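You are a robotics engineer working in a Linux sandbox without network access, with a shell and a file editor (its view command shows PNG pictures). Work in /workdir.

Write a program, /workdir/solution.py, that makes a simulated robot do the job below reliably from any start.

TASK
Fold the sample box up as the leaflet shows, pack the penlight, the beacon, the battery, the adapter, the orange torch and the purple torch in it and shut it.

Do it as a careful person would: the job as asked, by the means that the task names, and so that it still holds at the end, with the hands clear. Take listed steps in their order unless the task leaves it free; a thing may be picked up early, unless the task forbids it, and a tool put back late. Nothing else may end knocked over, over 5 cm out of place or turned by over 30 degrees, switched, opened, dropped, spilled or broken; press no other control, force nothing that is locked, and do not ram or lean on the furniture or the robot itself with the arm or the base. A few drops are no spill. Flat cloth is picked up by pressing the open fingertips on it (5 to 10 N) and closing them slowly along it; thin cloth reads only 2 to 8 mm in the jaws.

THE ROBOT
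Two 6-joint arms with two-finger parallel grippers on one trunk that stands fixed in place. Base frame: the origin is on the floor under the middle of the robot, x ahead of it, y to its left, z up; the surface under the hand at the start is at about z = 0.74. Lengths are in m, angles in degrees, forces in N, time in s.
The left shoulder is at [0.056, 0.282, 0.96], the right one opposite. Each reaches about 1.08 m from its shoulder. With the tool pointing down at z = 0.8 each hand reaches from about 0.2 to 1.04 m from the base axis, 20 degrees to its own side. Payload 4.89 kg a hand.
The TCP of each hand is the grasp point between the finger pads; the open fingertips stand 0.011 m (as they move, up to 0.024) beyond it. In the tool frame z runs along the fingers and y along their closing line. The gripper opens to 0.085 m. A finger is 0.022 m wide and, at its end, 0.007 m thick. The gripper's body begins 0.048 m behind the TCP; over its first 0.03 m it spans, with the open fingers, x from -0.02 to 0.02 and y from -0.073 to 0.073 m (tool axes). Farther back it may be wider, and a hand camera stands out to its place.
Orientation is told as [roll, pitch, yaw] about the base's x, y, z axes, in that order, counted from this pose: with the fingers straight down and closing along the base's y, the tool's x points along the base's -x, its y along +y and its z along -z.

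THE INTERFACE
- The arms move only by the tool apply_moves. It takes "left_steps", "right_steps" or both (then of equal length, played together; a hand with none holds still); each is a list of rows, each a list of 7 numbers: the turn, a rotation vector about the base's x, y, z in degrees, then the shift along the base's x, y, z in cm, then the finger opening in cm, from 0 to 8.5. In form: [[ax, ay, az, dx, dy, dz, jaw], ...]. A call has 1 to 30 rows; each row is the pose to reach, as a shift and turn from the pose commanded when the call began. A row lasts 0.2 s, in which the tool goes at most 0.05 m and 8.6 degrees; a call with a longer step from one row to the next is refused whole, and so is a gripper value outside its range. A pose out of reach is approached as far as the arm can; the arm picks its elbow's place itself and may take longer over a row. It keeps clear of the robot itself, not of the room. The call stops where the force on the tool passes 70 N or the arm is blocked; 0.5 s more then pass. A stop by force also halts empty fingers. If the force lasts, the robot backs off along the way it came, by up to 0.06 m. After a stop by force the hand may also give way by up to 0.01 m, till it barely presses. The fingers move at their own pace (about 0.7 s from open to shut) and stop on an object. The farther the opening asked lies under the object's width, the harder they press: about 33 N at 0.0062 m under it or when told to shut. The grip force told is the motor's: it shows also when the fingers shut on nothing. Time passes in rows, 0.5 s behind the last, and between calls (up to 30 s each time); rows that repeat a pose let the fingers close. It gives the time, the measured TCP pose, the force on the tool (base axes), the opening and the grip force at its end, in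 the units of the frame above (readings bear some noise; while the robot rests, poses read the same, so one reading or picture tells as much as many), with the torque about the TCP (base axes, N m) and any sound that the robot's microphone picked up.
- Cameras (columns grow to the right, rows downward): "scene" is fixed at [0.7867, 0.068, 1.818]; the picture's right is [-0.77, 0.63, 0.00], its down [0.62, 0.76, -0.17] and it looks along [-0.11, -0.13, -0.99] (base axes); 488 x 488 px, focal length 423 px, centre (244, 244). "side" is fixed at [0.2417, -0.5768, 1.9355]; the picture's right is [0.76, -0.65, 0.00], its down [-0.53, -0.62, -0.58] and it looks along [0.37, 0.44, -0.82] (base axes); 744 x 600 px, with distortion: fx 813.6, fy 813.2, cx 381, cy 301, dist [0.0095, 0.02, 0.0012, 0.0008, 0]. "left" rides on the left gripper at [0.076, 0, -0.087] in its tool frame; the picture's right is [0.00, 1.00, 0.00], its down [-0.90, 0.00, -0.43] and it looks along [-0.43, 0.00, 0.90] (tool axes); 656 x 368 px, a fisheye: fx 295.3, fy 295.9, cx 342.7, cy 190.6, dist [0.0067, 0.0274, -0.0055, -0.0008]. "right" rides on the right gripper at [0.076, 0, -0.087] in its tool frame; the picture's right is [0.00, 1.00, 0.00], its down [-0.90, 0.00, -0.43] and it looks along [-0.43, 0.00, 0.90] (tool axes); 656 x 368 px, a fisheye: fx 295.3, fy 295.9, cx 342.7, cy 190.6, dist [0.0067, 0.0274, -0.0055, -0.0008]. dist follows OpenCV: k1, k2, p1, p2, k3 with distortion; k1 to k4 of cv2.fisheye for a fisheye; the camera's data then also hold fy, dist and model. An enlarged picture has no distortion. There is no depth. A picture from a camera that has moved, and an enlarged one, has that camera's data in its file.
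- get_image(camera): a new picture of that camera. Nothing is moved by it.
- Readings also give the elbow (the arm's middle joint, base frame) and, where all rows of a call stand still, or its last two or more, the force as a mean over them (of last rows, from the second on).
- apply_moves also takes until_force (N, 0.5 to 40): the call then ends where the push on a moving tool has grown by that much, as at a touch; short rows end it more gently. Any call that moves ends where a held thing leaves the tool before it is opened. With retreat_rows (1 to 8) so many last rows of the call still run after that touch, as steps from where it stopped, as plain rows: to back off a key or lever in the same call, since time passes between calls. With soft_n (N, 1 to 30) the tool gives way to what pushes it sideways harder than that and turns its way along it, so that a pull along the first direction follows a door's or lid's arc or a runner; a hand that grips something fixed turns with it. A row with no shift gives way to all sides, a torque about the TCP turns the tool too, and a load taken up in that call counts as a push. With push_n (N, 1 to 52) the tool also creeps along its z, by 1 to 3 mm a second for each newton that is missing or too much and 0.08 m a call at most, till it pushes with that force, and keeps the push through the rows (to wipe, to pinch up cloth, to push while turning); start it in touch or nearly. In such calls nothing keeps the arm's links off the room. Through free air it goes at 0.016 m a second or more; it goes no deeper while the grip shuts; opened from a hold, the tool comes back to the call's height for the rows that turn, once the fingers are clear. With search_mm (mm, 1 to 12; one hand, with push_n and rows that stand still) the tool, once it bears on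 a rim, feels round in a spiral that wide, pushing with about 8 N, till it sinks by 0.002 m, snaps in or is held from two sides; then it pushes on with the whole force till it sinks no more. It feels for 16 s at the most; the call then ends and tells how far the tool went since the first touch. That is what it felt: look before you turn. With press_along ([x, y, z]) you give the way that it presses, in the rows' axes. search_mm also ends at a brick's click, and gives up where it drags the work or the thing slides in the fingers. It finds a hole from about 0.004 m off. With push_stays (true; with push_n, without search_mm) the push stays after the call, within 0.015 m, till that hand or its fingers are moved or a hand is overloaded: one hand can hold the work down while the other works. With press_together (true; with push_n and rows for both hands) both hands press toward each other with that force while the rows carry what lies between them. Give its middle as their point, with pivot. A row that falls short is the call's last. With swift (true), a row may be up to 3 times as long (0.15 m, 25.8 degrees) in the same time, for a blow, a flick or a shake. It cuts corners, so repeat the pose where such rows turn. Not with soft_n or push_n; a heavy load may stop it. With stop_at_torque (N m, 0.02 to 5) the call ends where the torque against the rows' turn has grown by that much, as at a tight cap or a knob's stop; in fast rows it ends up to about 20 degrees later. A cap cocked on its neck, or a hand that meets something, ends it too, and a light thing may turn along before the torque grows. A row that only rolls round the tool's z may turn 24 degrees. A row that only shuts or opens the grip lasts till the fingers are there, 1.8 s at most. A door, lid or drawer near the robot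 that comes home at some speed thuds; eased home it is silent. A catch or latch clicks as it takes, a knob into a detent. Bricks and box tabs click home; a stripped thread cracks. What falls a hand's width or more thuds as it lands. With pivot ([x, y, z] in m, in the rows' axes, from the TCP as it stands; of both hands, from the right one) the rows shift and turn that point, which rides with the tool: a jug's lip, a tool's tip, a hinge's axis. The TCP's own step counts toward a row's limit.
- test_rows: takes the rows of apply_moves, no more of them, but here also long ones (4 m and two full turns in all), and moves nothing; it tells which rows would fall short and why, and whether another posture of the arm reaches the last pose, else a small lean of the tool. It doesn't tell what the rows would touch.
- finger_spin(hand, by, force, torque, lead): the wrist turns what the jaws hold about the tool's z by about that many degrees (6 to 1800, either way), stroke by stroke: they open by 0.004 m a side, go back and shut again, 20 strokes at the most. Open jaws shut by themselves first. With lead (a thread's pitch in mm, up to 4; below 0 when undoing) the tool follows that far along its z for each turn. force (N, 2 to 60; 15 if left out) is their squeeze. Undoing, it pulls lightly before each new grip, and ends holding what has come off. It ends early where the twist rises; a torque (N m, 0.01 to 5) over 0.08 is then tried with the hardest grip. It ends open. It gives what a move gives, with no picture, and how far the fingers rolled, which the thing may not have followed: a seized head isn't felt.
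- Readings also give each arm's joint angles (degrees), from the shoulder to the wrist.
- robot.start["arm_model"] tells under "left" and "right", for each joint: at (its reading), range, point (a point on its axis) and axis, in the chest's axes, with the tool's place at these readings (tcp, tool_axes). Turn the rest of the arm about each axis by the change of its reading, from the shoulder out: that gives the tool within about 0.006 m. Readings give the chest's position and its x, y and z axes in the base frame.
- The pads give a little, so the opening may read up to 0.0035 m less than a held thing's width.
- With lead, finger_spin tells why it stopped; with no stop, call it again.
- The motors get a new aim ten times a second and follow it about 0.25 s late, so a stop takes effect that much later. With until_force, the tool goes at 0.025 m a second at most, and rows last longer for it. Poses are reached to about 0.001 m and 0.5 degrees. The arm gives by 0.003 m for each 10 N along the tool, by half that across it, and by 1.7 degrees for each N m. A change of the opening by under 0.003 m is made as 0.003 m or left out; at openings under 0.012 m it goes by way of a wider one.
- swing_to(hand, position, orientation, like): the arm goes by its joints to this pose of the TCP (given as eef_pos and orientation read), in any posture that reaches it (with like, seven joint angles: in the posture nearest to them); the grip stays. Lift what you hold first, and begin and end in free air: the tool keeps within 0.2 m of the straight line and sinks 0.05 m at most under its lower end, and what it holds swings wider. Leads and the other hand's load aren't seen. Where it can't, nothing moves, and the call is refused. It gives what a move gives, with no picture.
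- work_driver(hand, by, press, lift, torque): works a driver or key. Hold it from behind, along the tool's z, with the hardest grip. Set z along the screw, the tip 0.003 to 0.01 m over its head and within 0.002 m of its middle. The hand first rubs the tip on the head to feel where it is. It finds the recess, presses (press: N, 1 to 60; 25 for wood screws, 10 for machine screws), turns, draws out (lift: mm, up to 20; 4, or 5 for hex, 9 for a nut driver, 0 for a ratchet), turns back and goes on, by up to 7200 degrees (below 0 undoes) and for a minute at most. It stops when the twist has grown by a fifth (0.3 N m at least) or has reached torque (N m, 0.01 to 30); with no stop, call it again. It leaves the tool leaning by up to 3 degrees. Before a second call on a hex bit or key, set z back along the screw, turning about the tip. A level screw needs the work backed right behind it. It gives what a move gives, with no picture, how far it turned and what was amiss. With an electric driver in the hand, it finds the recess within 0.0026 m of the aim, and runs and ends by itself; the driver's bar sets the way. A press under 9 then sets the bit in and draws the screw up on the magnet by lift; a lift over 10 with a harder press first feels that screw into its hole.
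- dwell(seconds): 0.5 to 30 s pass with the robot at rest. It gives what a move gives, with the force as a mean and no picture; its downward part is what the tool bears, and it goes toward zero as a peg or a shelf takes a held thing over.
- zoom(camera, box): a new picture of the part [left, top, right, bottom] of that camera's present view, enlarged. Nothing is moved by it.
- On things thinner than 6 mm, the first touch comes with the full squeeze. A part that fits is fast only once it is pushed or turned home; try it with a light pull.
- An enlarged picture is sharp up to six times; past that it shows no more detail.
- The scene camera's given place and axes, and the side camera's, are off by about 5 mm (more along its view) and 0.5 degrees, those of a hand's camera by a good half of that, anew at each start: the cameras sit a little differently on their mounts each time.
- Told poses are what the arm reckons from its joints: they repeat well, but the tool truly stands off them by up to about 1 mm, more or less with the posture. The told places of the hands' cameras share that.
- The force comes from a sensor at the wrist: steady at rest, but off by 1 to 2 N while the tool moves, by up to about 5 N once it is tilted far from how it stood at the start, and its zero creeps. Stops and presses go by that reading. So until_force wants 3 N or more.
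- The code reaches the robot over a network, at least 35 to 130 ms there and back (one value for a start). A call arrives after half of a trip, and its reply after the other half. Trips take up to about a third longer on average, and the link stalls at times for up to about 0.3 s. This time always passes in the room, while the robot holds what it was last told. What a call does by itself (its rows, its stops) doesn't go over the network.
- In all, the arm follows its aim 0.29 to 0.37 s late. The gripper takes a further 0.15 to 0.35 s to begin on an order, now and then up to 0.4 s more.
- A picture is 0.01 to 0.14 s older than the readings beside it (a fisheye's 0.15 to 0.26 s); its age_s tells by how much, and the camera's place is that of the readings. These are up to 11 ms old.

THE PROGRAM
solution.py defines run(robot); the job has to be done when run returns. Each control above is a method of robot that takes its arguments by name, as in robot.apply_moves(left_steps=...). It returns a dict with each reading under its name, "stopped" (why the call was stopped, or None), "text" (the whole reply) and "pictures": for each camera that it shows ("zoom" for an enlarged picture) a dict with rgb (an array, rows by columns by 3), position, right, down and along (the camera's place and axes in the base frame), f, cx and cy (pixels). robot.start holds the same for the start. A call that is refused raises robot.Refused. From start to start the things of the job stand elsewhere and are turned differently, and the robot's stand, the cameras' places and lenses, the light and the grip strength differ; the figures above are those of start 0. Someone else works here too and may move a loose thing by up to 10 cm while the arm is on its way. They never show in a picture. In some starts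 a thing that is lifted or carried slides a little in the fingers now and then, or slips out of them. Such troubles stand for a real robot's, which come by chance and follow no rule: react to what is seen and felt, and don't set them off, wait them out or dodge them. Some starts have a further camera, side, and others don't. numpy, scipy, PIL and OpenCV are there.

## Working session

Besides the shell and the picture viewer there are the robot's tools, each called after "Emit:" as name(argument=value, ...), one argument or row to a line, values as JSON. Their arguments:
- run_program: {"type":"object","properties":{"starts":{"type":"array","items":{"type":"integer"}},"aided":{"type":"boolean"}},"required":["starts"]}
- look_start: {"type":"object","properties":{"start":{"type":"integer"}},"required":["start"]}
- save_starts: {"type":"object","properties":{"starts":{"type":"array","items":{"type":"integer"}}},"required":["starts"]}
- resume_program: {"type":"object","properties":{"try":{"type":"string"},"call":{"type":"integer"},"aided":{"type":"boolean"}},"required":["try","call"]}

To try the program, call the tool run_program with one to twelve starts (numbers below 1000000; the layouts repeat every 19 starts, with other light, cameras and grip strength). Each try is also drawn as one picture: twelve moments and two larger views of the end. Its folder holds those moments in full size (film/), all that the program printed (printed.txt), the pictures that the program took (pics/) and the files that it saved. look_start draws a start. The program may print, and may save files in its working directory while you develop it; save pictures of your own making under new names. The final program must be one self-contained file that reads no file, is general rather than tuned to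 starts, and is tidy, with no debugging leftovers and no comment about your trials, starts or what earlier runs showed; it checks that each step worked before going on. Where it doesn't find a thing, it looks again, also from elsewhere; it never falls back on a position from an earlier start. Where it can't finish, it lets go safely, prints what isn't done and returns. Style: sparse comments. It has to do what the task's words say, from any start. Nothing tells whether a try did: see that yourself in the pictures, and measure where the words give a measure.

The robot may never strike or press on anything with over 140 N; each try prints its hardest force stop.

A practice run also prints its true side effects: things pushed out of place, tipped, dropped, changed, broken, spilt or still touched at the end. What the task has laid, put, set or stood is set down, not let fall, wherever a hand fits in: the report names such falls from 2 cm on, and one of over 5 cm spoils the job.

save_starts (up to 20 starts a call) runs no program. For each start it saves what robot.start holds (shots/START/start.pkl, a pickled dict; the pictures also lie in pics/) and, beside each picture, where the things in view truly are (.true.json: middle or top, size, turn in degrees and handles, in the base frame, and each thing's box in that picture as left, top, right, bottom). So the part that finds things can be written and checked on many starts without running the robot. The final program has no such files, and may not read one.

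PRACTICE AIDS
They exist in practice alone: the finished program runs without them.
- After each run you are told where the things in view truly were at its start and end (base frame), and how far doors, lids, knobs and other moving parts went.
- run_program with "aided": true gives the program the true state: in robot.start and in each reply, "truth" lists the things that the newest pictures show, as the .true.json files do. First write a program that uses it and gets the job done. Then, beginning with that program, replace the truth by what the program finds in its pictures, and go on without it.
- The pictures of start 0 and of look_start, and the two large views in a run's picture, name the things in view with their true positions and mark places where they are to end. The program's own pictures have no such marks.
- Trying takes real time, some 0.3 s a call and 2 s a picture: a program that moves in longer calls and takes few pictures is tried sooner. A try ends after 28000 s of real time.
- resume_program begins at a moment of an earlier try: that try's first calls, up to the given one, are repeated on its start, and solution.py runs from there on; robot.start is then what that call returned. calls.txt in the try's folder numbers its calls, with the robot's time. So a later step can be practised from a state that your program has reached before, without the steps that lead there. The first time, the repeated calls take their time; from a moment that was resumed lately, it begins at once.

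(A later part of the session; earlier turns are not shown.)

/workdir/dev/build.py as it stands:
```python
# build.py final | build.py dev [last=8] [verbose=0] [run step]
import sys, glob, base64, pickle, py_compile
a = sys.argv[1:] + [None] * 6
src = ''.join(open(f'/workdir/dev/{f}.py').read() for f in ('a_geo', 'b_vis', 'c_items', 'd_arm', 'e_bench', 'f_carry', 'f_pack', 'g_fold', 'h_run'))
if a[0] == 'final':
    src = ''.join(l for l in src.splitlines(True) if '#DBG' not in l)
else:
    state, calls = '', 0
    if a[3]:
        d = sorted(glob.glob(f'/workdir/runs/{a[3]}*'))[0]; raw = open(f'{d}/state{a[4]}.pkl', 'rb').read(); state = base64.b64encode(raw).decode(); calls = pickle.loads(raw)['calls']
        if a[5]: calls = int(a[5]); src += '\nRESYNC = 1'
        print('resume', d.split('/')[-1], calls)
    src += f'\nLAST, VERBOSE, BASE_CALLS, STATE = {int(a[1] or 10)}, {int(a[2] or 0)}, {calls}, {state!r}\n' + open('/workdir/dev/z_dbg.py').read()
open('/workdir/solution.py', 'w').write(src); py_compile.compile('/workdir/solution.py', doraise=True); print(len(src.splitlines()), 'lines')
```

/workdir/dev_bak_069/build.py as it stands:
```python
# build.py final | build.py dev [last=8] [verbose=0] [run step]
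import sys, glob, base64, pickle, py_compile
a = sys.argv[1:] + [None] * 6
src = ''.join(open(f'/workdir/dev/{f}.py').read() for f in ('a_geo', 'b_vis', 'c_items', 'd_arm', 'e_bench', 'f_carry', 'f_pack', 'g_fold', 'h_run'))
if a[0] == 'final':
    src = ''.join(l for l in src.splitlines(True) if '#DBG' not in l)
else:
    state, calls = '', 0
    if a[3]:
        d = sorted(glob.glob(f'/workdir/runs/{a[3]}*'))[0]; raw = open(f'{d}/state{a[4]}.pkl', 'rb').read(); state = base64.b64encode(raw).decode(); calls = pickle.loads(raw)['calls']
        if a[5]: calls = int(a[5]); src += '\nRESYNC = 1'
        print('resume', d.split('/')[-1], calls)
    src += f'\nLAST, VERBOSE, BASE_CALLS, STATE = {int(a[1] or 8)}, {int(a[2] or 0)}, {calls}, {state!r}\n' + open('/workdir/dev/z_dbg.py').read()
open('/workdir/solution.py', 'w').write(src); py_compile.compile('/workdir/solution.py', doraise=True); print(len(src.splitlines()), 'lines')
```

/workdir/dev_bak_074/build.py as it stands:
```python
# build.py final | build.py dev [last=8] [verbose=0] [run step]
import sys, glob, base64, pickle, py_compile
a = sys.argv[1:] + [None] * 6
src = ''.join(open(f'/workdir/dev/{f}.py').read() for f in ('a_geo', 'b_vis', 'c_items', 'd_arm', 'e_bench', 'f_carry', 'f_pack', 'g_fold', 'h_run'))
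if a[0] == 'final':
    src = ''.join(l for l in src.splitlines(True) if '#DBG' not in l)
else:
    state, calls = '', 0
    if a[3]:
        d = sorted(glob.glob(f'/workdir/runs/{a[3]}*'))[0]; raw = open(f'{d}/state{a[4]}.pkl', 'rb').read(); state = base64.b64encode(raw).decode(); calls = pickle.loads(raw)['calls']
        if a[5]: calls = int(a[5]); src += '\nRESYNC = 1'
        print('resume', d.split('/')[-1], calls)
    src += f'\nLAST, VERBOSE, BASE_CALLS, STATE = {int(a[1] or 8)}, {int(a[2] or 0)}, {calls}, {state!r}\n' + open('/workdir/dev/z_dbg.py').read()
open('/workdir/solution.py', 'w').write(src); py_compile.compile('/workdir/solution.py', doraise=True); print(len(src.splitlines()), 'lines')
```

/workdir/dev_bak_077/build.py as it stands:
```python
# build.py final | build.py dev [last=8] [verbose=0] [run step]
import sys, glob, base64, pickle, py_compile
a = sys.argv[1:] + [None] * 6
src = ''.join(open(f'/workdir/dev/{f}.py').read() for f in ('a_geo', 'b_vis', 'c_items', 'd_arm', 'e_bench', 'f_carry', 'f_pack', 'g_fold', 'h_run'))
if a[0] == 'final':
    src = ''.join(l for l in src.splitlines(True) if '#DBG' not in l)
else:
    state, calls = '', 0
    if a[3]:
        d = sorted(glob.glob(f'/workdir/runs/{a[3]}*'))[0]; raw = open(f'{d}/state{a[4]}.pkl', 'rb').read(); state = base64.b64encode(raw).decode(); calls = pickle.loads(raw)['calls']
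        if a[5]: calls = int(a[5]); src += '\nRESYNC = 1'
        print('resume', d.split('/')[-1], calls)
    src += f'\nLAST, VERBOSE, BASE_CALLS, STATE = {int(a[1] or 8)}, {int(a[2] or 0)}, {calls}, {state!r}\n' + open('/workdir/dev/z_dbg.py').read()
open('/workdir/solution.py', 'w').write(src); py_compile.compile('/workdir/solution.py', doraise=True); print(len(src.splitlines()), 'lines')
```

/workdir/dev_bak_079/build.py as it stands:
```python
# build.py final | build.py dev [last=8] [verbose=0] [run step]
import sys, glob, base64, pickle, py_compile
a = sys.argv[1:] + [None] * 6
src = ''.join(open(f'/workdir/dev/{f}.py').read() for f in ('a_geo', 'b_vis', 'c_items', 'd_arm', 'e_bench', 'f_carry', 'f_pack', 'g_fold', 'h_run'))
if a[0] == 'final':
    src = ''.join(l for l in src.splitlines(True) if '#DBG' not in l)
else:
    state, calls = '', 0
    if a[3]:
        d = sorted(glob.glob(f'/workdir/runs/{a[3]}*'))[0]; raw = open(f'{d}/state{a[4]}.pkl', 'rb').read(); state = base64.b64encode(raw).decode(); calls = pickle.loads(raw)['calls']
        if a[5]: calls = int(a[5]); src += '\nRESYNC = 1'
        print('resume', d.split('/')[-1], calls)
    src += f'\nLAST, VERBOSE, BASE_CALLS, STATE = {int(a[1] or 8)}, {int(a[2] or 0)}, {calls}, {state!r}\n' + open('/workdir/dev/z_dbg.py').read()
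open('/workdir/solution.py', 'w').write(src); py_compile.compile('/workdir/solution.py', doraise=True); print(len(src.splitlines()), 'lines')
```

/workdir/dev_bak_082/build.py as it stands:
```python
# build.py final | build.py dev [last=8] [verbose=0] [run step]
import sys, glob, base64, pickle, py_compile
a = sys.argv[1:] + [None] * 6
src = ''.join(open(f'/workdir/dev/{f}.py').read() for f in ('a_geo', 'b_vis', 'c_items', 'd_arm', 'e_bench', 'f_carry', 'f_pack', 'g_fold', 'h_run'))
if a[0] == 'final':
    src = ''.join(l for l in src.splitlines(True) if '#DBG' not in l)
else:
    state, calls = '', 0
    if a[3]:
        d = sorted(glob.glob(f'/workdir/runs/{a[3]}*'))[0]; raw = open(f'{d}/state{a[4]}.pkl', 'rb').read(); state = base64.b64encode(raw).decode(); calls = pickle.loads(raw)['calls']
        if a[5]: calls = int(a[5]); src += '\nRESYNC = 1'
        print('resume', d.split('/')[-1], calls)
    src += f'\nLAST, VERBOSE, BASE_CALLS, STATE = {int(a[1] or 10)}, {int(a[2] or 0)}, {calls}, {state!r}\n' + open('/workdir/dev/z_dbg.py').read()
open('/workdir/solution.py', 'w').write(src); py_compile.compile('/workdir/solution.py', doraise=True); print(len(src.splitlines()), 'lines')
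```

Emit:
resume_program(
  try="082_start86",
  call=299,
  aided=true,
)

```text
start 86: the program ran to its end; ended at 1344 s after 398 calls; force stops 0; side effects: none; picture: runs/095_start86/film.png
truly, at the start (base frame, m): sample box middle [0.75, -0.064, 0.741], turned -11.0 degrees; penlight middle [0.787, 0.436, 0.749], turned 111.0 degrees; sample box inside top [0.75, -0.063, 0.743], turned -11.0 degrees; beacon middle [0.677, 0.442, 0.753], turned -161.0 degrees; battery middle [0.908, 0.336, 0.748], turned 71.0 degrees; adapter middle [0.953, 0.0, 0.751], turned -143.0 degrees; torch middle [0.6, -0.267, 0.751], turned -11.0 degrees; torch middle [0.71, -0.289, 0.751], turned -16.0 degrees; sample box left lid wing middle [0.693, 0.181, 0.741], turned to 0.0 degrees (shut 90.0, open 0.0); sample box left front ear middle [0.619, -0.159, 0.741], turned to -0.0 degrees (shut 90.0, open 0.0); sample box lid flap middle [0.812, 0.264, 0.741], turned to 0.0 degrees (shut 90.0, open 0.0); sample box lid middle [0.792, 0.159, 0.741], turned to 0.0 degrees (shut 90.0, open 0.0); sample box left back ear middle [0.662, 0.07, 0.741], turned to 0.0 degrees (shut 90.0, open 0.0); sample box inner wall middle [0.718, -0.233, 0.741], turned to 0.0 degrees (shut 90.0, open 0.0); sample box wall top middle [0.723, -0.206, 0.741], turned to -0.0 degrees (shut 90.0, open 0.0); sample box front wall middle [0.728, -0.179, 0.741], turned to -0.0 degrees (shut 90.0, open 0.0)
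truly, at the end (base frame, m): sample box middle [0.727, -0.038, 0.741], turned -11.0 degrees; penlight middle [0.737, 0.029, 0.753], turned 168.0 degrees; sample box inside top [0.727, -0.036, 0.743], turned -11.0 degrees; beacon middle [0.727, -0.092, 0.756], turned -133.0 degrees; battery middle [0.765, -0.064, 0.751], turned 167.0 degrees; adapter middle [0.679, -0.05, 0.754], turned 168.0 degrees; torch middle [0.692, -0.004, 0.754], turned -11.0 degrees; torch middle [0.766, -0.021, 0.754], turned -8.0 degrees; sample box wall top middle [0.709, -0.125, 0.791], turned to 87.9 degrees (shut 90.0, open 0.0); sample box front wall middle [0.709, -0.128, 0.766], turned to 89.4 degrees (shut 90.0, open 0.0); sample box left front ear middle [0.653, -0.113, 0.766], turned to 89.6 degrees (shut 90.0, open 0.0); sample box inner wall middle [0.71, -0.121, 0.767], turned to 91.3 degrees (shut 90.0, open 0.0); sample box lid flap middle [0.711, -0.116, 0.769], turned to 86.7 degrees (shut 90.0, open 0.0); sample box lid middle [0.728, -0.031, 0.79], turned to 93.0 degrees (shut 90.0, open 0.0); sample box left side middle [0.642, -0.021, 0.766], turned to 89.9 degrees (shut 90.0, open 0.0); sample box left lid wing middle [0.648, -0.018, 0.771], turned to 93.7 degrees (shut 90.0, open 0.0)
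truly, parts that move: sample box left lid wing turns from 90 (shut) to 0 (open) degrees: 0 at the start, 0 to 93.8 on the way, 93.7 at the end; sample box left front ear turns from 90 (shut) to 0 (open) degrees: -0 at the start, -0 to 89.6 on the way, 89.6 at the end; sample box lid flap turns from 90 (shut) to 0 (open) degrees: 0 at the start, 0 to 102 on the way, 86.7 at the end; sample box lid turns from 90 (shut) to 0 (open) degrees: 0 at the start, -1.2 to 93 on the way, 93 at the end; sample box left back ear turns from 90 (shut) to 0 (open) degrees: 0 at the start, 0 to 92.6 on the way, 92.6 at the end; sample box inner wall turns from 90 (shut) to 0 (open) degrees: 0 at the start, 0 to 91.6 on the way, 91.3 at the end; sample box wall top turns from 90 (shut) to 0 (open) degrees: -0 at the start, -0 to 87.9 on the way, 87.9 at the end; sample box front wall turns from 90 (shut) to 0 (open) degrees: -0 at the start, -0 to 90.5 on the way, 89.4 at the end
done
```

```bash
cd /workdir/runs/095_start86; grep -v "locate" log.txt | awk '!/  mv/' | cut -c1-200
```

```text
[299 652s] == 9 packing
[302 657s] found penlight [790.2 433.1] err [ 3.2 -2.9] size [118.4  19.5] slant 0.34 doubt 0.0
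[305 662s] picked penlight left w20.3
[310 676s] set it True dz 1.5 w28.8
[314 686s] found penlight [ 696.2 -192.4] err [4.2 0.6] size [118.7  18.8] slant 0.35 doubt 0.2
[320 698s] slot PULLED True (False, False) penlight [ 704.7 -147.8]
[326 703s] found penlight [ 696.1 -192.9] err [4.1 0.1] size [117.8  18.8] slant 0.34 doubt 0.2
[332 715s] slot PULLED True (False, False) penlight [ 704.7 -147.8]
[346 735s] found penlight [ 695.9 -177.9] err [ 0.9 -0.9] size [112.4  18.7] slant 0.36 doubt 2.6
[352 747s] slot PULLED True (False, False) penlight [ 704.7 -147.8]
[360 756s] found penlight [ 700.7 -173.7] err [ 3.7 -1.7] size [118.1  18.7] slant 0.35 doubt 0.3
[360 756s] SHOVED penlight [   1.1 -138.1    0. ]
[364 764s] found battery [906.3 331.5] err [-1.7 -4.5] size [46.  27.6] slant 0.36 doubt 0.0
[367 769s] picked battery left w26.4
[371 779s] set it True dz -0.8 w34.7
[374 782s] found battery [600.3  38.3] err [-0.7 -4.7] size [46.3 28.1] slant 0.34 doubt 0.0
[380 796s] slot PULLED True (False, False) battery [638.  31.]
[389 811s] found battery [624.1  33.9] err [ 0.1 -5.1] size [46.1 27.9] slant 0.32 doubt 0.0
[395 824s] slot PULLED True (False, False) battery [638.  31.]
[398 828s] found battery [632.8  31.3] err [-0.2 -5.7] size [46.2 28.4] slant 0.34 doubt 0.0
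[406 840s] found battery [633.   31.4] err [ 0.  -5.6] size [45.8 28. ] slant 0.35 doubt 0.2
[406 840s] SHOVED battery [-106.4   49.1    0. ]
[409 846s] found beacon [679.  441.2] err [ 2.  -0.8] size [42.4 42.4] slant 0.34 doubt 0.0
[412 852s] picked beacon left w44.0
[417 863s] set it True dz -0.2 w53.1
[421 872s] found beacon [570.7 -54.7] err [1.7 0.3] size [43. 40.] slant 0.35 doubt 2.0
[427 885s] slot PULLED True (False, False) beacon [609.8 -65. ]
[430 887s] found beacon [605.6 -63.1] err [ 1.6 -0.1] size [43.  41.5] slant 0.33 doubt 0.5
[438 897s] found beacon [604.9 -64.2] err [ 0.9 -1.2] size [43.  41.5] slant 0.35 doubt 0.5
[438 897s] SHOVED beacon [-114.3  -50.2    0. ]
[460 938s] found adapter [909.2  -6.8] err [9.2 7.2] size [48.9 37.3] slant 0.42 doubt 0.0
[463 944s] picked adapter right w33.9
[467 952s] set it True dz 3.0 w42.9
[470 954s] found adapter [879.8 -39.8] err [ 1.8 11.2] size [48.8 36.9] slant 0.35 doubt 0.0
[476 968s] slot PULLED True (False, False) adapter [836.8 -29.8]
[479 973s] found adapter [839.7 -30.7] err [ 4.7 10.3] size [47.3 32.1] slant 0.34 doubt 1.9
[487 984s] found adapter [840.1 -31.1] err [5.1 9.9] size [46.8 31.4] slant 0.34 doubt 2.6
[487 984s] SHOVED adapter [109.2  29.1   0. ]
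[487 984s] SET UP
[493 992s] survey 
[496 996s] found penlight [ 700.7 -173.6] err [ 3.7 -1.6] size [118.4  18.6] slant 0.35 doubt 0.4
[508 1024s] slot PULLED True (np.True_, False) penlight [ 718.  -202.9]
[511 1028s] found penlight [ 718.7 -202.3] err [ 3.7 -2.3] size [118.1  18.5] slant 0.34 doubt 0.5
[514 1034s] picked penlight right w18.4
[523 1046s] set it True dz 0.1 w28.0
[529 1052s] survey pe pen[-4 67 13]
[532 1056s] found beacon [604.9 -63.2] err [ 0.9 -0.2] size [43. 40.] slant 0.35 doubt 2.0
[535 1062s] picked beacon right w44.0
[544 1075s] set it True dz -1.1 w53.1
[550 1083s] survey pebe bea[ 10 -54  16]
[554 1091s] found battery [632.8  31.4] err [-0.2 -5.6] size [45.9 28.1] slant 0.37 doubt 0.1
[567 1126s] slot PULLED True (np.True_, False) battery [581.3  77.4]
[570 1131s] found battery [580.6  75.2] err [-0.4 -5.8] size [46. 28.] slant 0.36 doubt 0.0
[573 1136s] picked battery left w26.4
[583 1151s] set it True dz 1.0 w34.7
[590 1158s] survey pebeba bat[ 42 -16  11]
[594 1167s] found adapter [839.9 -31.1] err [4.9 9.9] size [48.  31.9] slant 0.34 doubt 2.1
[606 1199s] slot PULLED True (np.True_, False) adapter [893.6 -76.1]
[609 1204s] found adapter [887.4 -71.5] err [ 1.4 11.5] size [48.1 37. ] slant 0.36 doubt 0.0
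[612 1211s] picked adapter right w33.9
[621 1224s] set it True dz 0.3 w42.9
[627 1231s] survey pebebaa ada[-45 -22  14]
[630 1236s] found orange torch [ 604.6 -265.6] err [4.6 1.4] size [66.9 31.3] slant 0.35 doubt 0.7
[633 1241s] picked orange torch right w25.9
[642 1254s] set it True dz 0.5 w34.7
[648 1260s] survey pebebaao tor[-43  26  14]
[651 1265s] found purple torch [ 719.7 -318.7] err [4.7 0.3] size [69.4 31.9] slant 0.34 doubt 0.1
[654 1271s] picked purple torch right w25.9
[663 1284s] set it True dz 2.9 w34.7
[669 1289s] survey pebebaaopu tor[33 24 14]
[669 1289s] extents pen[-5.2  0.4 60.  57. ] bea[  1.9  -0.1  31.5 -73.5] bat[ -0.   -2.8  67.5 -31.5] ada[ -3.   -2.2  57.  -37.5] ora[-4.9  1.8 73.5 13.5] pur[-0.5 -0.4 70.5 10.5]
[669 1289s] == a shutting the box
[697 1344s] done
```

```bash
cd /workdir/dev; cp -r /workdir/dev /workdir/dev_bak_095; python3 build.py dev 10 0
```

```text
1768 lines
```

Emit:
run_program(
  starts=[107,95,98,99,100,101,103,104,105,110,112,113],
  aided=true,
)

```text
start 107: the program ran to its end; ended at 982 s after 506 calls; force stops 0; side effects: none; picture: runs/096_start107/film.png
truly, at the start (base frame, m): sample box middle [0.833, 0.017, 0.741], turned 174.0 degrees; penlight middle [0.594, 0.262, 0.749], turned -65.0 degrees; sample box inside top [0.833, 0.015, 0.743], turned 174.0 degrees; beacon middle [0.857, 0.293, 0.753], turned -135.0 degrees; battery middle [0.67, 0.259, 0.748], turned 176.0 degrees; adapter middle [1.003, -0.288, 0.751], turned 92.0 degrees; torch middle [0.606, -0.407, 0.751], turned -13.0 degrees; torch middle [0.864, -0.373, 0.751], turned -27.0 degrees; sample box right front ear middle [0.734, 0.145, 0.741], turned to -0.0 degrees (shut 90.0, open 0.0); sample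 box right lid wing middle [0.71, -0.202, 0.741], turned to 0.0 degrees (shut 90.0, open 0.0); sample box lid flap middle [0.8, -0.315, 0.741], turned to 0.0 degrees (shut 90.0, open 0.0); sample box right side middle [0.723, 0.028, 0.741], turned to 0.0 degrees (shut 90.0, open 0.0); sample box lid middle [0.811, -0.209, 0.741], turned to 0.0 degrees (shut 90.0, open 0.0); sample box right back ear middle [0.711, -0.087, 0.741], turned to 0.0 degrees (shut 90.0, open 0.0); sample box wall top middle [0.847, 0.16, 0.741], turned to -0.0 degrees (shut 90.0, open 0.0); sample box inner wall middle [0.85, 0.188, 0.741], turned to 0.0 degrees (shut 90.0, open 0.0)
truly, at the end (base frame, m): sample box middle [0.733, 0.062, 0.741], turned 174.0 degrees; penlight middle [0.724, -0.003, 0.752], turned -5.0 degrees; sample box inside top [0.733, 0.06, 0.743], turned 174.0 degrees; beacon middle [0.749, 0.112, 0.756], turned 130.0 degrees; battery middle [0.776, 0.076, 0.751], turned 177.0 degrees; adapter middle [0.708, 0.088, 0.754], turned -4.0 degrees; torch middle [0.69, 0.039, 0.754], turned -3.0 degrees; torch middle [0.764, 0.032, 0.754], turned -4.0 degrees; sample box wall top middle [0.741, 0.15, 0.791], turned to 86.6 degrees (shut 90.0, open 0.0); sample box front wall middle [0.742, 0.153, 0.766], turned to 89.4 degrees (shut 90.0, open 0.0); sample box right front ear middle [0.684, 0.155, 0.766], turned to 89.6 degrees (shut 90.0, open 0.0); sample box inner wall middle [0.741, 0.146, 0.767], turned to 92.6 degrees (shut 90.0, open 0.0); sample box lid flap middle [0.741, 0.142, 0.769], turned to 86.8 degrees (shut 90.0, open 0.0); sample box left front ear middle [0.798, 0.144, 0.766], turned to 89.6 degrees (shut 90.0, open 0.0); sample box lid middle [0.732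, 0.055, 0.79], turned to 92.9 degrees (shut 90.0, open 0.0); sample box right side middle [0.647, 0.07, 0.766], turned to 89.9 degrees (shut 90.0, open 0.0)
truly, parts that move: sample box right front ear turns from 90 (shut) to 0 (open) degrees: -0 at the start, -75.1 to 145.4 on the way, 89.6 at the end; sample box right lid wing turns from 90 (shut) to 0 (open) degrees: 0 at the start, 0 to 155.4 on the way, 92.6 at the end; sample box lid flap turns from 90 (shut) to 0 (open) degrees: 0 at the start, 0 to 103.9 on the way, 86.8 at the end; sample box right side turns from 90 (shut) to 0 (open) degrees: 0 at the start, 0 to 159.8 on the way, 89.9 at the end; sample box lid turns from 90 (shut) to 0 (open) degrees: 0 at the start, -1.4 to 92.9 on the way, 92.9 at the end; sample box right back ear turns from 90 (shut) to 0 (open) degrees: 0 at the start, -75.1 to 158.3 on the way, 89.5 at the end; sample box wall top turns from 90 (shut) to 0 (open) degrees: -0 at the start, -0 to 97.3 on the way, 86.6 at the end; sample box inner wall turns from 90 (shut) to 0 (open) degrees: 0 at the start, 0 to 109.2 on the way, 92.6 at the end
done

start 95: the program ran to its end; ended at 1089 s after 553 calls; force stops 0; side effects: none; picture: runs/096_start95/film.png
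truly, at the start (base frame, m): sample box middle [0.8, -0.042, 0.741], turned 7.0 degrees; penlight middle [0.579, 0.196, 0.749], turned -118.0 degrees; sample box inside top [0.8, -0.04, 0.743], turned 7.0 degrees; beacon middle [0.918, 0.212, 0.753], turned 97.0 degrees; battery middle [0.7, 0.375, 0.748], turned -42.0 degrees; adapter middle [0.718, -0.4, 0.751], turned -104.0 degrees; torch middle [0.652, -0.242, 0.751], turned -15.0 degrees; torch middle [0.754, -0.304, 0.751], turned -12.0 degrees; sample box left front ear middle [0.704, -0.171, 0.741], turned to -0.0 degrees (shut 90.0, open 0.0); sample box left lid wing middle [0.674, 0.176, 0.741], turned to 0.0 degrees (shut 90.0, open 0.0); sample box left back ear middle [0.677, 0.061, 0.741], turned to 0.0 degrees (shut 90.0, open 0.0); sample box inner wall middle [0.82, -0.212, 0.741], turned to -0.0 degrees (shut 90.0, open 0.0); sample box lid flap middle [0.762, 0.29, 0.741], turned to 0.0 degrees (shut 90.0, open 0.0); sample box lid middle [0.774, 0.184, 0.741], turned to 0.0 degrees (shut 90.0, open 0.0); sample box wall top middle [0.817, -0.185, 0.741], turned to -0.0 degrees (shut 90.0, open 0.0); sample box front wall middle [0.814, -0.157, 0.741], turned to -0.0 degrees (shut 90.0, open 0.0)
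truly, at the end (base frame, m): sample box middle [0.739, -0.082, 0.741], turned 6.0 degrees; penlight middle [0.731, -0.018, 0.752], turned -173.0 degrees; sample box inside top [0.738, -0.08, 0.743], turned 6.0 degrees; beacon middle [0.755, -0.133, 0.756], turned 13.0 degrees; battery middle [0.787, -0.096, 0.751], turned 2.0 degrees; adapter middle [0.696, -0.109, 0.754], turned -177.0 degrees; torch middle [0.697, -0.062, 0.754], turned 7.0 degrees; torch middle [0.771, -0.054, 0.754], turned 7.0 degrees; sample box wall top middle [0.748, -0.17, 0.791], turned to 87.5 degrees (shut 90.0, open 0.0); sample box front wall middle [0.748, -0.173, 0.766], turned to 89.4 degrees (shut 90.0, open 0.0); sample box left front ear middle [0.691, -0.176, 0.766], turned to 89.6 degrees (shut 90.0, open 0.0); sample box inner wall middle [0.747, -0.166, 0.767], turned to 91.7 degrees (shut 90.0, open 0.0); sample box lid flap middle [0.747, -0.162, 0.769], turned to 86.6 degrees (shut 90.0, open 0.0); sample box right front ear middle [0.805, -0.164, 0.766], turned to 89.6 degrees (shut 90.0, open 0.0); short cell middle [0.795, -0.6, 0.748], turned 10.0 degrees; white gear middle [0.715, -0.635, 0.746], turned -90.0 degrees
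truly, parts that move: sample box left front ear turns from 90 (shut) to 0 (open) degrees: -0 at the start, -76.4 to 143.9 on the way, 89.6 at the end; sample box left lid wing turns from 90 (shut) to 0 (open) degrees: 0 at the start, 0 to 156.5 on the way, 93.4 at the end; sample box left back ear turns from 90 (shut) to 0 (open) degrees: 0 at the start, -76.4 to 157 on the way, 92.9 at the end; sample box inner wall turns from 90 (shut) to 0 (open) degrees: -0 at the start, -0 to 104.5 on the way, 91.7 at the end; sample box lid flap turns from 90 (shut) to 0 (open) degrees: 0 at the start, 0 to 101 on the way, 86.6 at the end; sample box lid turns from 90 (shut) to 0 (open) degrees: 0 at the start, -1.3 to 93.1 on the way, 93.1 at the end; sample box wall top turns from 90 (shut) to 0 (open) degrees: -0 at the start, -0 to 97.4 on the way, 87.5 at the end; sample box front wall turns from 90 (shut) to 0 (open) degrees: -0 at the start, -0.1 to 90.5 on the way, 89.4 at the end
done

start 98: the program ran to its end; ended at 985 s after 515 calls; force stops 0; side effects: none; picture: runs/096_start98/film.png
truly, at the start (base frame, m): sample box middle [0.706, -0.067, 0.741], turned 10.0 degrees; penlight middle [0.785, 0.412, 0.749], turned -69.0 degrees; sample box inside top [0.706, -0.066, 0.743], turned 10.0 degrees; beacon middle [0.911, 0.068, 0.753], turned 17.0 degrees; battery middle [0.951, 0.232, 0.748], turned -19.0 degrees; adapter middle [0.958, -0.056, 0.751], turned 109.0 degrees; torch middle [0.641, -0.299, 0.751], turned -34.0 degrees; torch middle [0.847, -0.324, 0.751], turned 33.0 degrees; sample box left front ear middle [0.617, -0.202, 0.741], turned to -0.0 degrees (shut 90.0, open 0.0); sample box lid flap middle [0.648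, 0.261, 0.741], turned to 0.0 degrees (shut 90.0, open 0.0); sample box inner wall middle [0.735, -0.237, 0.741], turned to 0.0 degrees (shut 90.0, open 0.0); sample box wall top middle [0.731, -0.209, 0.741], turned to -0.0 degrees (shut 90.0, open 0.0); sample box front wall middle [0.726, -0.182, 0.741], turned to -0.0 degrees (shut 90.0, open 0.0); sample box lid middle [0.667, 0.156, 0.741], turned to 0.0 degrees (shut 90.0, open 0.0); sample box right lid wing middle [0.766, 0.177, 0.741], turned to 0.0 degrees (shut 90.0, open 0.0); sample box left side middle [0.596, -0.087, 0.741], turned to 0.0 degrees (shut 90.0, open 0.0)
truly, at the end (base frame, m): sample box middle [0.705, -0.066, 0.741], turned 10.0 degrees; penlight middle [0.69, -0.001, 0.752], turned 10.0 degrees; sample box inside top [0.705, -0.064, 0.743], turned 10.0 degrees; beacon middle [0.724, -0.116, 0.756], turned -64.0 degrees; battery middle [0.753, -0.076, 0.751], turned 9.0 degrees; adapter middle [0.679, -0.093, 0.754], turned 8.0 degrees; torch middle [0.661, -0.049, 0.754], turned 13.0 degrees; torch middle [0.735, -0.038, 0.754], turned 13.0 degrees; sample box wall top middle [0.72, -0.153, 0.791], turned to 87.8 degrees (shut 90.0, open 0.0); sample box front wall middle [0.72, -0.157, 0.766], turned to 89.4 degrees (shut 90.0, open 0.0); sample box left front ear middle [0.663, -0.163, 0.766], turned to 89.6 degrees (shut 90.0, open 0.0); sample box inner wall middle [0.719, -0.15, 0.767], turned to 91.3 degrees (shut 90.0, open 0.0); sample box lid flap middle [0.718, -0.145, 0.768], turned to 86.5 degrees (shut 90.0, open 0.0); sample box right front ear middle [0.776, -0.144, 0.766], turned to 89.6 degrees (shut 90.0, open 0.0); sample box lid middle [0.704, -0.059, 0.789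], turned to 93.2 degrees (shut 90.0, open 0.0); short cell middle [0.795, -0.65, 0.748], turned 10.0 degrees
truly, parts that move: sample box left front ear turns from 90 (shut) to 0 (open) degrees: -0 at the start, -76.4 to 144.5 on the way, 89.6 at the end; sample box lid flap turns from 90 (shut) to 0 (open) degrees: 0 at the start, 0 to 100.3 on the way, 86.5 at the end; sample box inner wall turns from 90 (shut) to 0 (open) degrees: 0 at the start, 0 to 105.1 on the way, 91.3 at the end; sample box wall top turns from 90 (shut) to 0 (open) degrees: -0 at the start, -0 to 97.5 on the way, 87.8 at the end; sample box front wall turns from 90 (shut) to 0 (open) degrees: -0 at the start, -0.1 to 90.5 on the way, 89.4 at the end; sample box lid turns from 90 (shut) to 0 (open) degrees: 0 at the start, -1.4 to 93.2 on the way, 93.2 at the end; sample box right lid wing turns from 90 (shut) to 0 (open) degrees: 0 at the start, 0 to 156.6 on the way, 93.4 at the end; sample box left side turns from 90 (shut) to 0 (open) degrees: 0 at the start, 0 to 160.2 on the way, 89.9 at the end
done

start 99: the program ran to its end; ended at 952 s after 477 calls; force stops 0; side effects: none; picture: runs/096_start99/film.png
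truly, at the start (base frame, m): sample box middle [0.643, -0.09, 0.741], turned 13.0 degrees; penlight middle [0.774, 0.275, 0.749], turned -144.0 degrees; sample box inside top [0.643, -0.089, 0.743], turned 13.0 degrees; beacon middle [0.793, 0.175, 0.753], turned 6.0 degrees; battery middle [1.008, 0.333, 0.748], turned 150.0 degrees; adapter middle [0.692, -0.411, 0.751], turned -34.0 degrees; torch middle [0.584, -0.33, 0.751], turned -22.0 degrees; torch middle [0.784, -0.342, 0.751], turned -26.0 degrees; sample box lid flap middle [0.566, 0.234, 0.741], turned to 0.0 degrees (shut 90.0, open 0.0); sample box right lid wing middle [0.689, 0.157, 0.741], turned to 0.0 degrees (shut 90.0, open 0.0); sample box lid middle [0.591, 0.131, 0.741], turned to 0.0 degrees (shut 90.0, open 0.0); sample box left lid wing middle [0.492, 0.111, 0.741], turned to 0.0 degrees (shut 90.0, open 0.0); sample box back wall middle [0.616, 0.023, 0.741], turned to -0.0 degrees (shut 90.0, open 0.0); sample box right back ear middle [0.724, 0.048, 0.741], turned to 0.0 degrees (shut 90.0, open 0.0); sample box left front ear middle [0.562, -0.23, 0.741], turned to -0.0 degrees (shut 90.0, open 0.0); sample box left back ear middle [0.508, -0.003, 0.741], turned to 0.0 degrees (shut 90.0, open 0.0)
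truly, at the end (base frame, m): sample box middle [0.643, -0.088, 0.741], turned 13.0 degrees; penlight middle [0.626, -0.025, 0.752], turned -166.0 degrees; beacon middle [0.664, -0.134, 0.756], turned -41.0 degrees; battery middle [0.686, -0.096, 0.751], turned -168.0 degrees; adapter middle [0.62, -0.115, 0.754], turned 11.0 degrees; torch middle [0.599, -0.073, 0.754], turned 15.0 degrees; torch middle [0.67, -0.056, 0.754], turned 16.0 degrees; sample box wall top middle [0.663, -0.174, 0.791], turned to 88.3 degrees (shut 90.0, open 0.0); sample box front wall middle [0.664, -0.177, 0.766], turned to 89.4 degrees (shut 90.0, open 0.0); sample box left front ear middle [0.607, -0.187, 0.766], turned to 89.6 degrees (shut 90.0, open 0.0); sample box inner wall middle [0.662, -0.17, 0.767], turned to 90.8 degrees (shut 90.0, open 0.0); sample box lid flap middle [0.661, -0.166, 0.77], turned to 86.9 degrees (shut 90.0, open 0.0); sample box right front ear middle [0.719, -0.161, 0.766], turned to 89.6 degrees (shut 90.0, open 0.0); short cell middle [0.745, -0.65, 0.748], turned 10.0 degrees; sample box lid middle [0.641, -0.081, 0.79], turned to 92.8 degrees (shut 90.0, open 0.0); sample box left lid wing middle [0.563, -0.102, 0.771], turned to 93.9 degrees (shut 90.0, open 0.0)
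truly, parts that move: sample box lid flap turns from 90 (shut) to 0 (open) degrees: 0 at the start, 0 to 99.7 on the way, 86.9 at the end; sample box right lid wing turns from 90 (shut) to 0 (open) degrees: 0 at the start, 0 to 156.3 on the way, 93.2 at the end; sample box lid turns from 90 (shut) to 0 (open) degrees: 0 at the start, -1.4 to 92.8 on the way, 92.8 at the end; sample box left lid wing turns from 90 (shut) to 0 (open) degrees: 0 at the start, 0 to 157.6 on the way, 93.9 at the end; sample box back wall turns from 90 (shut) to 0 (open) degrees: -0 at the start, -0.1 to 90.6 on the way, 87.4 at the end; sample box right back ear turns from 90 (shut) to 0 (open) degrees: 0 at the start, -71 to 158.5 on the way, 90.1 at the end; sample box left front ear turns from 90 (shut) to 0 (open) degrees: -0 at the start, -76.5 to 146.9 on the way, 89.6 at the end; sample box left back ear turns from 90 (shut) to 0 (open) degrees: 0 at the start, -76.5 to 158.7 on the way, 90.1 at the end
done

start 100: the program ran to its end; ended at 1085 s after 537 calls; force stops 0; side effects: none; picture: runs/096_start100/film.png
truly, at the start (base frame, m): sample box middle [0.764, -0.169, 0.741], turned -19.0 degrees; penlight middle [0.729, 0.263, 0.749], turned -85.0 degrees; sample box inside top [0.764, -0.167, 0.743], turned -19.0 degrees; beacon middle [0.647, 0.1, 0.753], turned 21.0 degrees; battery middle [0.959, 0.237, 0.748], turned -12.0 degrees; adapter middle [0.975, -0.218, 0.751], turned 65.0 degrees; torch middle [0.648, -0.426, 0.751], turned -24.0 degrees; torch middle [0.889, -0.458, 0.751], turned 33.0 degrees; sample box left lid wing middle [0.745, 0.082, 0.741], turned to 0.0 degrees (shut 90.0, open 0.0); sample box left back ear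 middle [0.698, -0.023, 0.741], turned to 0.0 degrees (shut 90.0, open 0.0); sample box inner wall middle [0.707, -0.331, 0.741], turned to 0.0 degrees (shut 90.0, open 0.0); sample box wall top middle [0.716, -0.305, 0.741], turned to -0.0 degrees (shut 90.0, open 0.0); sample box lid flap middle [0.875, 0.146, 0.741], turned to 0.0 degrees (shut 90.0, open 0.0); sample box front wall middle [0.725, -0.279, 0.741], turned to -0.0 degrees (shut 90.0, open 0.0); sample box lid middle [0.84, 0.045, 0.741], turned to 0.0 degrees (shut 90.0, open 0.0); sample box left front ear middle [0.62, -0.243, 0.741], turned to -0.0 degrees (shut 90.0, open 0.0)
truly, at the end (base frame, m): sample box middle [0.714, -0.015, 0.741], turned -20.0 degrees; penlight middle [0.736, 0.048, 0.752], turned -20.0 degrees; sample box inside top [0.715, -0.013, 0.743], turned -20.0 degrees; beacon middle [0.705, -0.068, 0.756], turned -92.0 degrees; battery middle [0.751, -0.047, 0.751], turned -23.0 degrees; adapter middle [0.677, -0.024, 0.754], turned -22.0 degrees; torch middle [0.685, 0.022, 0.754], turned -17.0 degrees; torch middle [0.754, -0.004, 0.754], turned -17.0 degrees; sample box wall top middle [0.683, -0.098, 0.791], turned to 86.4 degrees (shut 90.0, open 0.0); sample box front wall middle [0.682, -0.101, 0.766], turned to 89.4 degrees (shut 90.0, open 0.0); sample box left front ear middle [0.63, -0.078, 0.766], turned to 89.6 degrees (shut 90.0, open 0.0); sample box inner wall middle [0.684, -0.094, 0.767], turned to 92.7 degrees (shut 90.0, open 0.0); sample box lid flap middle [0.686, -0.09, 0.771], turned to 87.1 degrees (shut 90.0, open 0.0); sample box right front ear middle [0.737, -0.118, 0.766], turned to 89.6 degrees (shut 90.0, open 0.0); sample box lid middle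 [0.717, -0.008, 0.791], turned to 92.4 degrees (shut 90.0, open 0.0); sample box left lid wing middle [0.64, 0.017, 0.772], turned to 93.1 degrees (shut 90.0, open 0.0)
truly, parts that move: sample box left lid wing turns from 90 (shut) to 0 (open) degrees: 0 at the start, 0 to 156.1 on the way, 93.1 at the end; sample box left back ear turns from 90 (shut) to 0 (open) degrees: 0 at the start, -75.5 to 158.3 on the way, 93.4 at the end; sample box inner wall turns from 90 (shut) to 0 (open) degrees: 0 at the start, 0 to 107.4 on the way, 92.7 at the end; sample box wall top turns from 90 (shut) to 0 (open) degrees: -0 at the start, -0.4 to 97.9 on the way, 86.4 at the end; sample box lid flap turns from 90 (shut) to 0 (open) degrees: 0 at the start, 0 to 99.5 on the way, 87.1 at the end; sample box front wall turns from 90 (shut) to 0 (open) degrees: -0 at the start, -0.1 to 90.5 on the way, 89.4 at the end; sample box lid turns from 90 (shut) to 0 (open) degrees: 0 at the start, -1.2 to 92.4 on the way, 92.4 at the end; sample box left front ear turns from 90 (shut) to 0 (open) degrees: -0 at the start, -75.6 to 146.5 on the way, 89.6 at the end
done

start 101: the program ran to its end; ended at 1016 s after 504 calls; force stops 0; side effects: none; picture: runs/096_start101/film.png
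truly, at the start (base frame, m): sample box middle [0.719, -0.106, 0.741], turned 24.0 degrees; penlight middle [0.786, 0.272, 0.749], turned 163.0 degrees; sample box inside top [0.718, -0.104, 0.743], turned 24.0 degrees; beacon middle [1.005, 0.156, 0.753], turned -125.0 degrees; battery middle [0.881, 0.093, 0.748], turned 170.0 degrees; adapter middle [0.835, -0.398, 0.751], turned 26.0 degrees; torch middle [0.616, -0.428, 0.751], turned -21.0 degrees; torch middle [0.856, -0.307, 0.751], turned -13.0 degrees; sample box left lid wing middle [0.533, 0.065, 0.741], turned to 0.0 degrees (shut 90.0, open 0.0); sample box lid flap middle [0.585, 0.2, 0.741], turned to 0.0 degrees (shut 90.0, open 0.0); sample box lid middle [0.627, 0.102, 0.741], turned to 0.0 degrees (shut 90.0, open 0.0); sample box right lid wing middle [0.719, 0.146, 0.741], turned to 0.0 degrees (shut 90.0, open 0.0); sample box left back ear middle [0.571, -0.044, 0.741], turned to 0.0 degrees (shut 90.0, open 0.0); sample box back wall middle [0.672, 0.001, 0.741], turned to -0.0 degrees (shut 90.0, open 0.0); sample box left front ear middle [0.664, -0.258, 0.741], turned to -0.0 degrees (shut 90.0, open 0.0); sample box right back ear middle [0.774, 0.045, 0.741], turned to 0.0 degrees (shut 90.0, open 0.0)
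truly, at the end (base frame, m): sample box middle [0.714, -0.104, 0.741], turned 24.0 degrees; penlight middle [0.686, -0.045, 0.752], turned -155.0 degrees; sample box inside top [0.713, -0.102, 0.743], turned 24.0 degrees; beacon middle [0.744, -0.147, 0.756], turned 170.0 degrees; battery middle [0.76, -0.103, 0.751], turned -159.0 degrees; adapter middle [0.696, -0.136, 0.754], turned 21.0 degrees; torch middle [0.667, -0.096, 0.754], turned 25.0 degrees; torch middle [0.736, -0.067, 0.754], turned 27.0 degrees; sample box wall top middle [0.749, -0.185, 0.791], turned to 87.4 degrees (shut 90.0, open 0.0); sample box front wall middle [0.751, -0.188, 0.766], turned to 89.4 degrees (shut 90.0, open 0.0); sample box left front ear middle [0.697, -0.208, 0.766], turned to 89.6 degrees (shut 90.0, open 0.0); sample box inner wall middle [0.748, -0.181, 0.767], turned to 91.8 degrees (shut 90.0, open 0.0); sample box lid flap middle [0.746, -0.177, 0.77], turned to 87.0 degrees (shut 90.0, open 0.0); sample box right front ear middle [0.802, -0.162, 0.766], turned to 89.6 degrees (shut 90.0, open 0.0); leaflet middle [1.028, -0.171, 0.873], turned -89.0 degrees; sample box lid middle [0.711, -0.097, 0.79], turned to 92.7 degrees (shut 90.0, open 0.0)
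truly, parts that move: sample box left lid wing turns from 90 (shut) to 0 (open) degrees: 0 at the start, 0 to 156 on the way, 93.1 at the end; sample box lid flap turns from 90 (shut) to 0 (open) degrees: 0 at the start, 0 to 104 on the way, 87 at the end; sample box lid turns from 90 (shut) to 0 (open) degrees: 0 at the start, -1.1 to 92.7 on the way, 92.7 at the end; sample box right lid wing turns from 90 (shut) to 0 (open) degrees: 0 at the start, 0 to 154.9 on the way, 92.4 at the end; sample box left back ear turns from 90 (shut) to 0 (open) degrees: 0 at the start, -76.3 to 158.8 on the way, 93.9 at the end; sample box back wall turns from 90 (shut) to 0 (open) degrees: -0 at the start, -0.1 to 90.6 on the way, 87.5 at the end; sample box left front ear turns from 90 (shut) to 0 (open) degrees: -0 at the start, -76.3 to 143.6 on the way, 89.6 at the end; sample box right back ear turns from 90 (shut) to 0 (open) degrees: 0 at the start, -71.5 to 160.1 on the way, 94.8 at the end
done

start 103: the program ran to its end; ended at 925 s after 460 calls; force stops 0; side effects: none; picture: runs/096_start103/film.png
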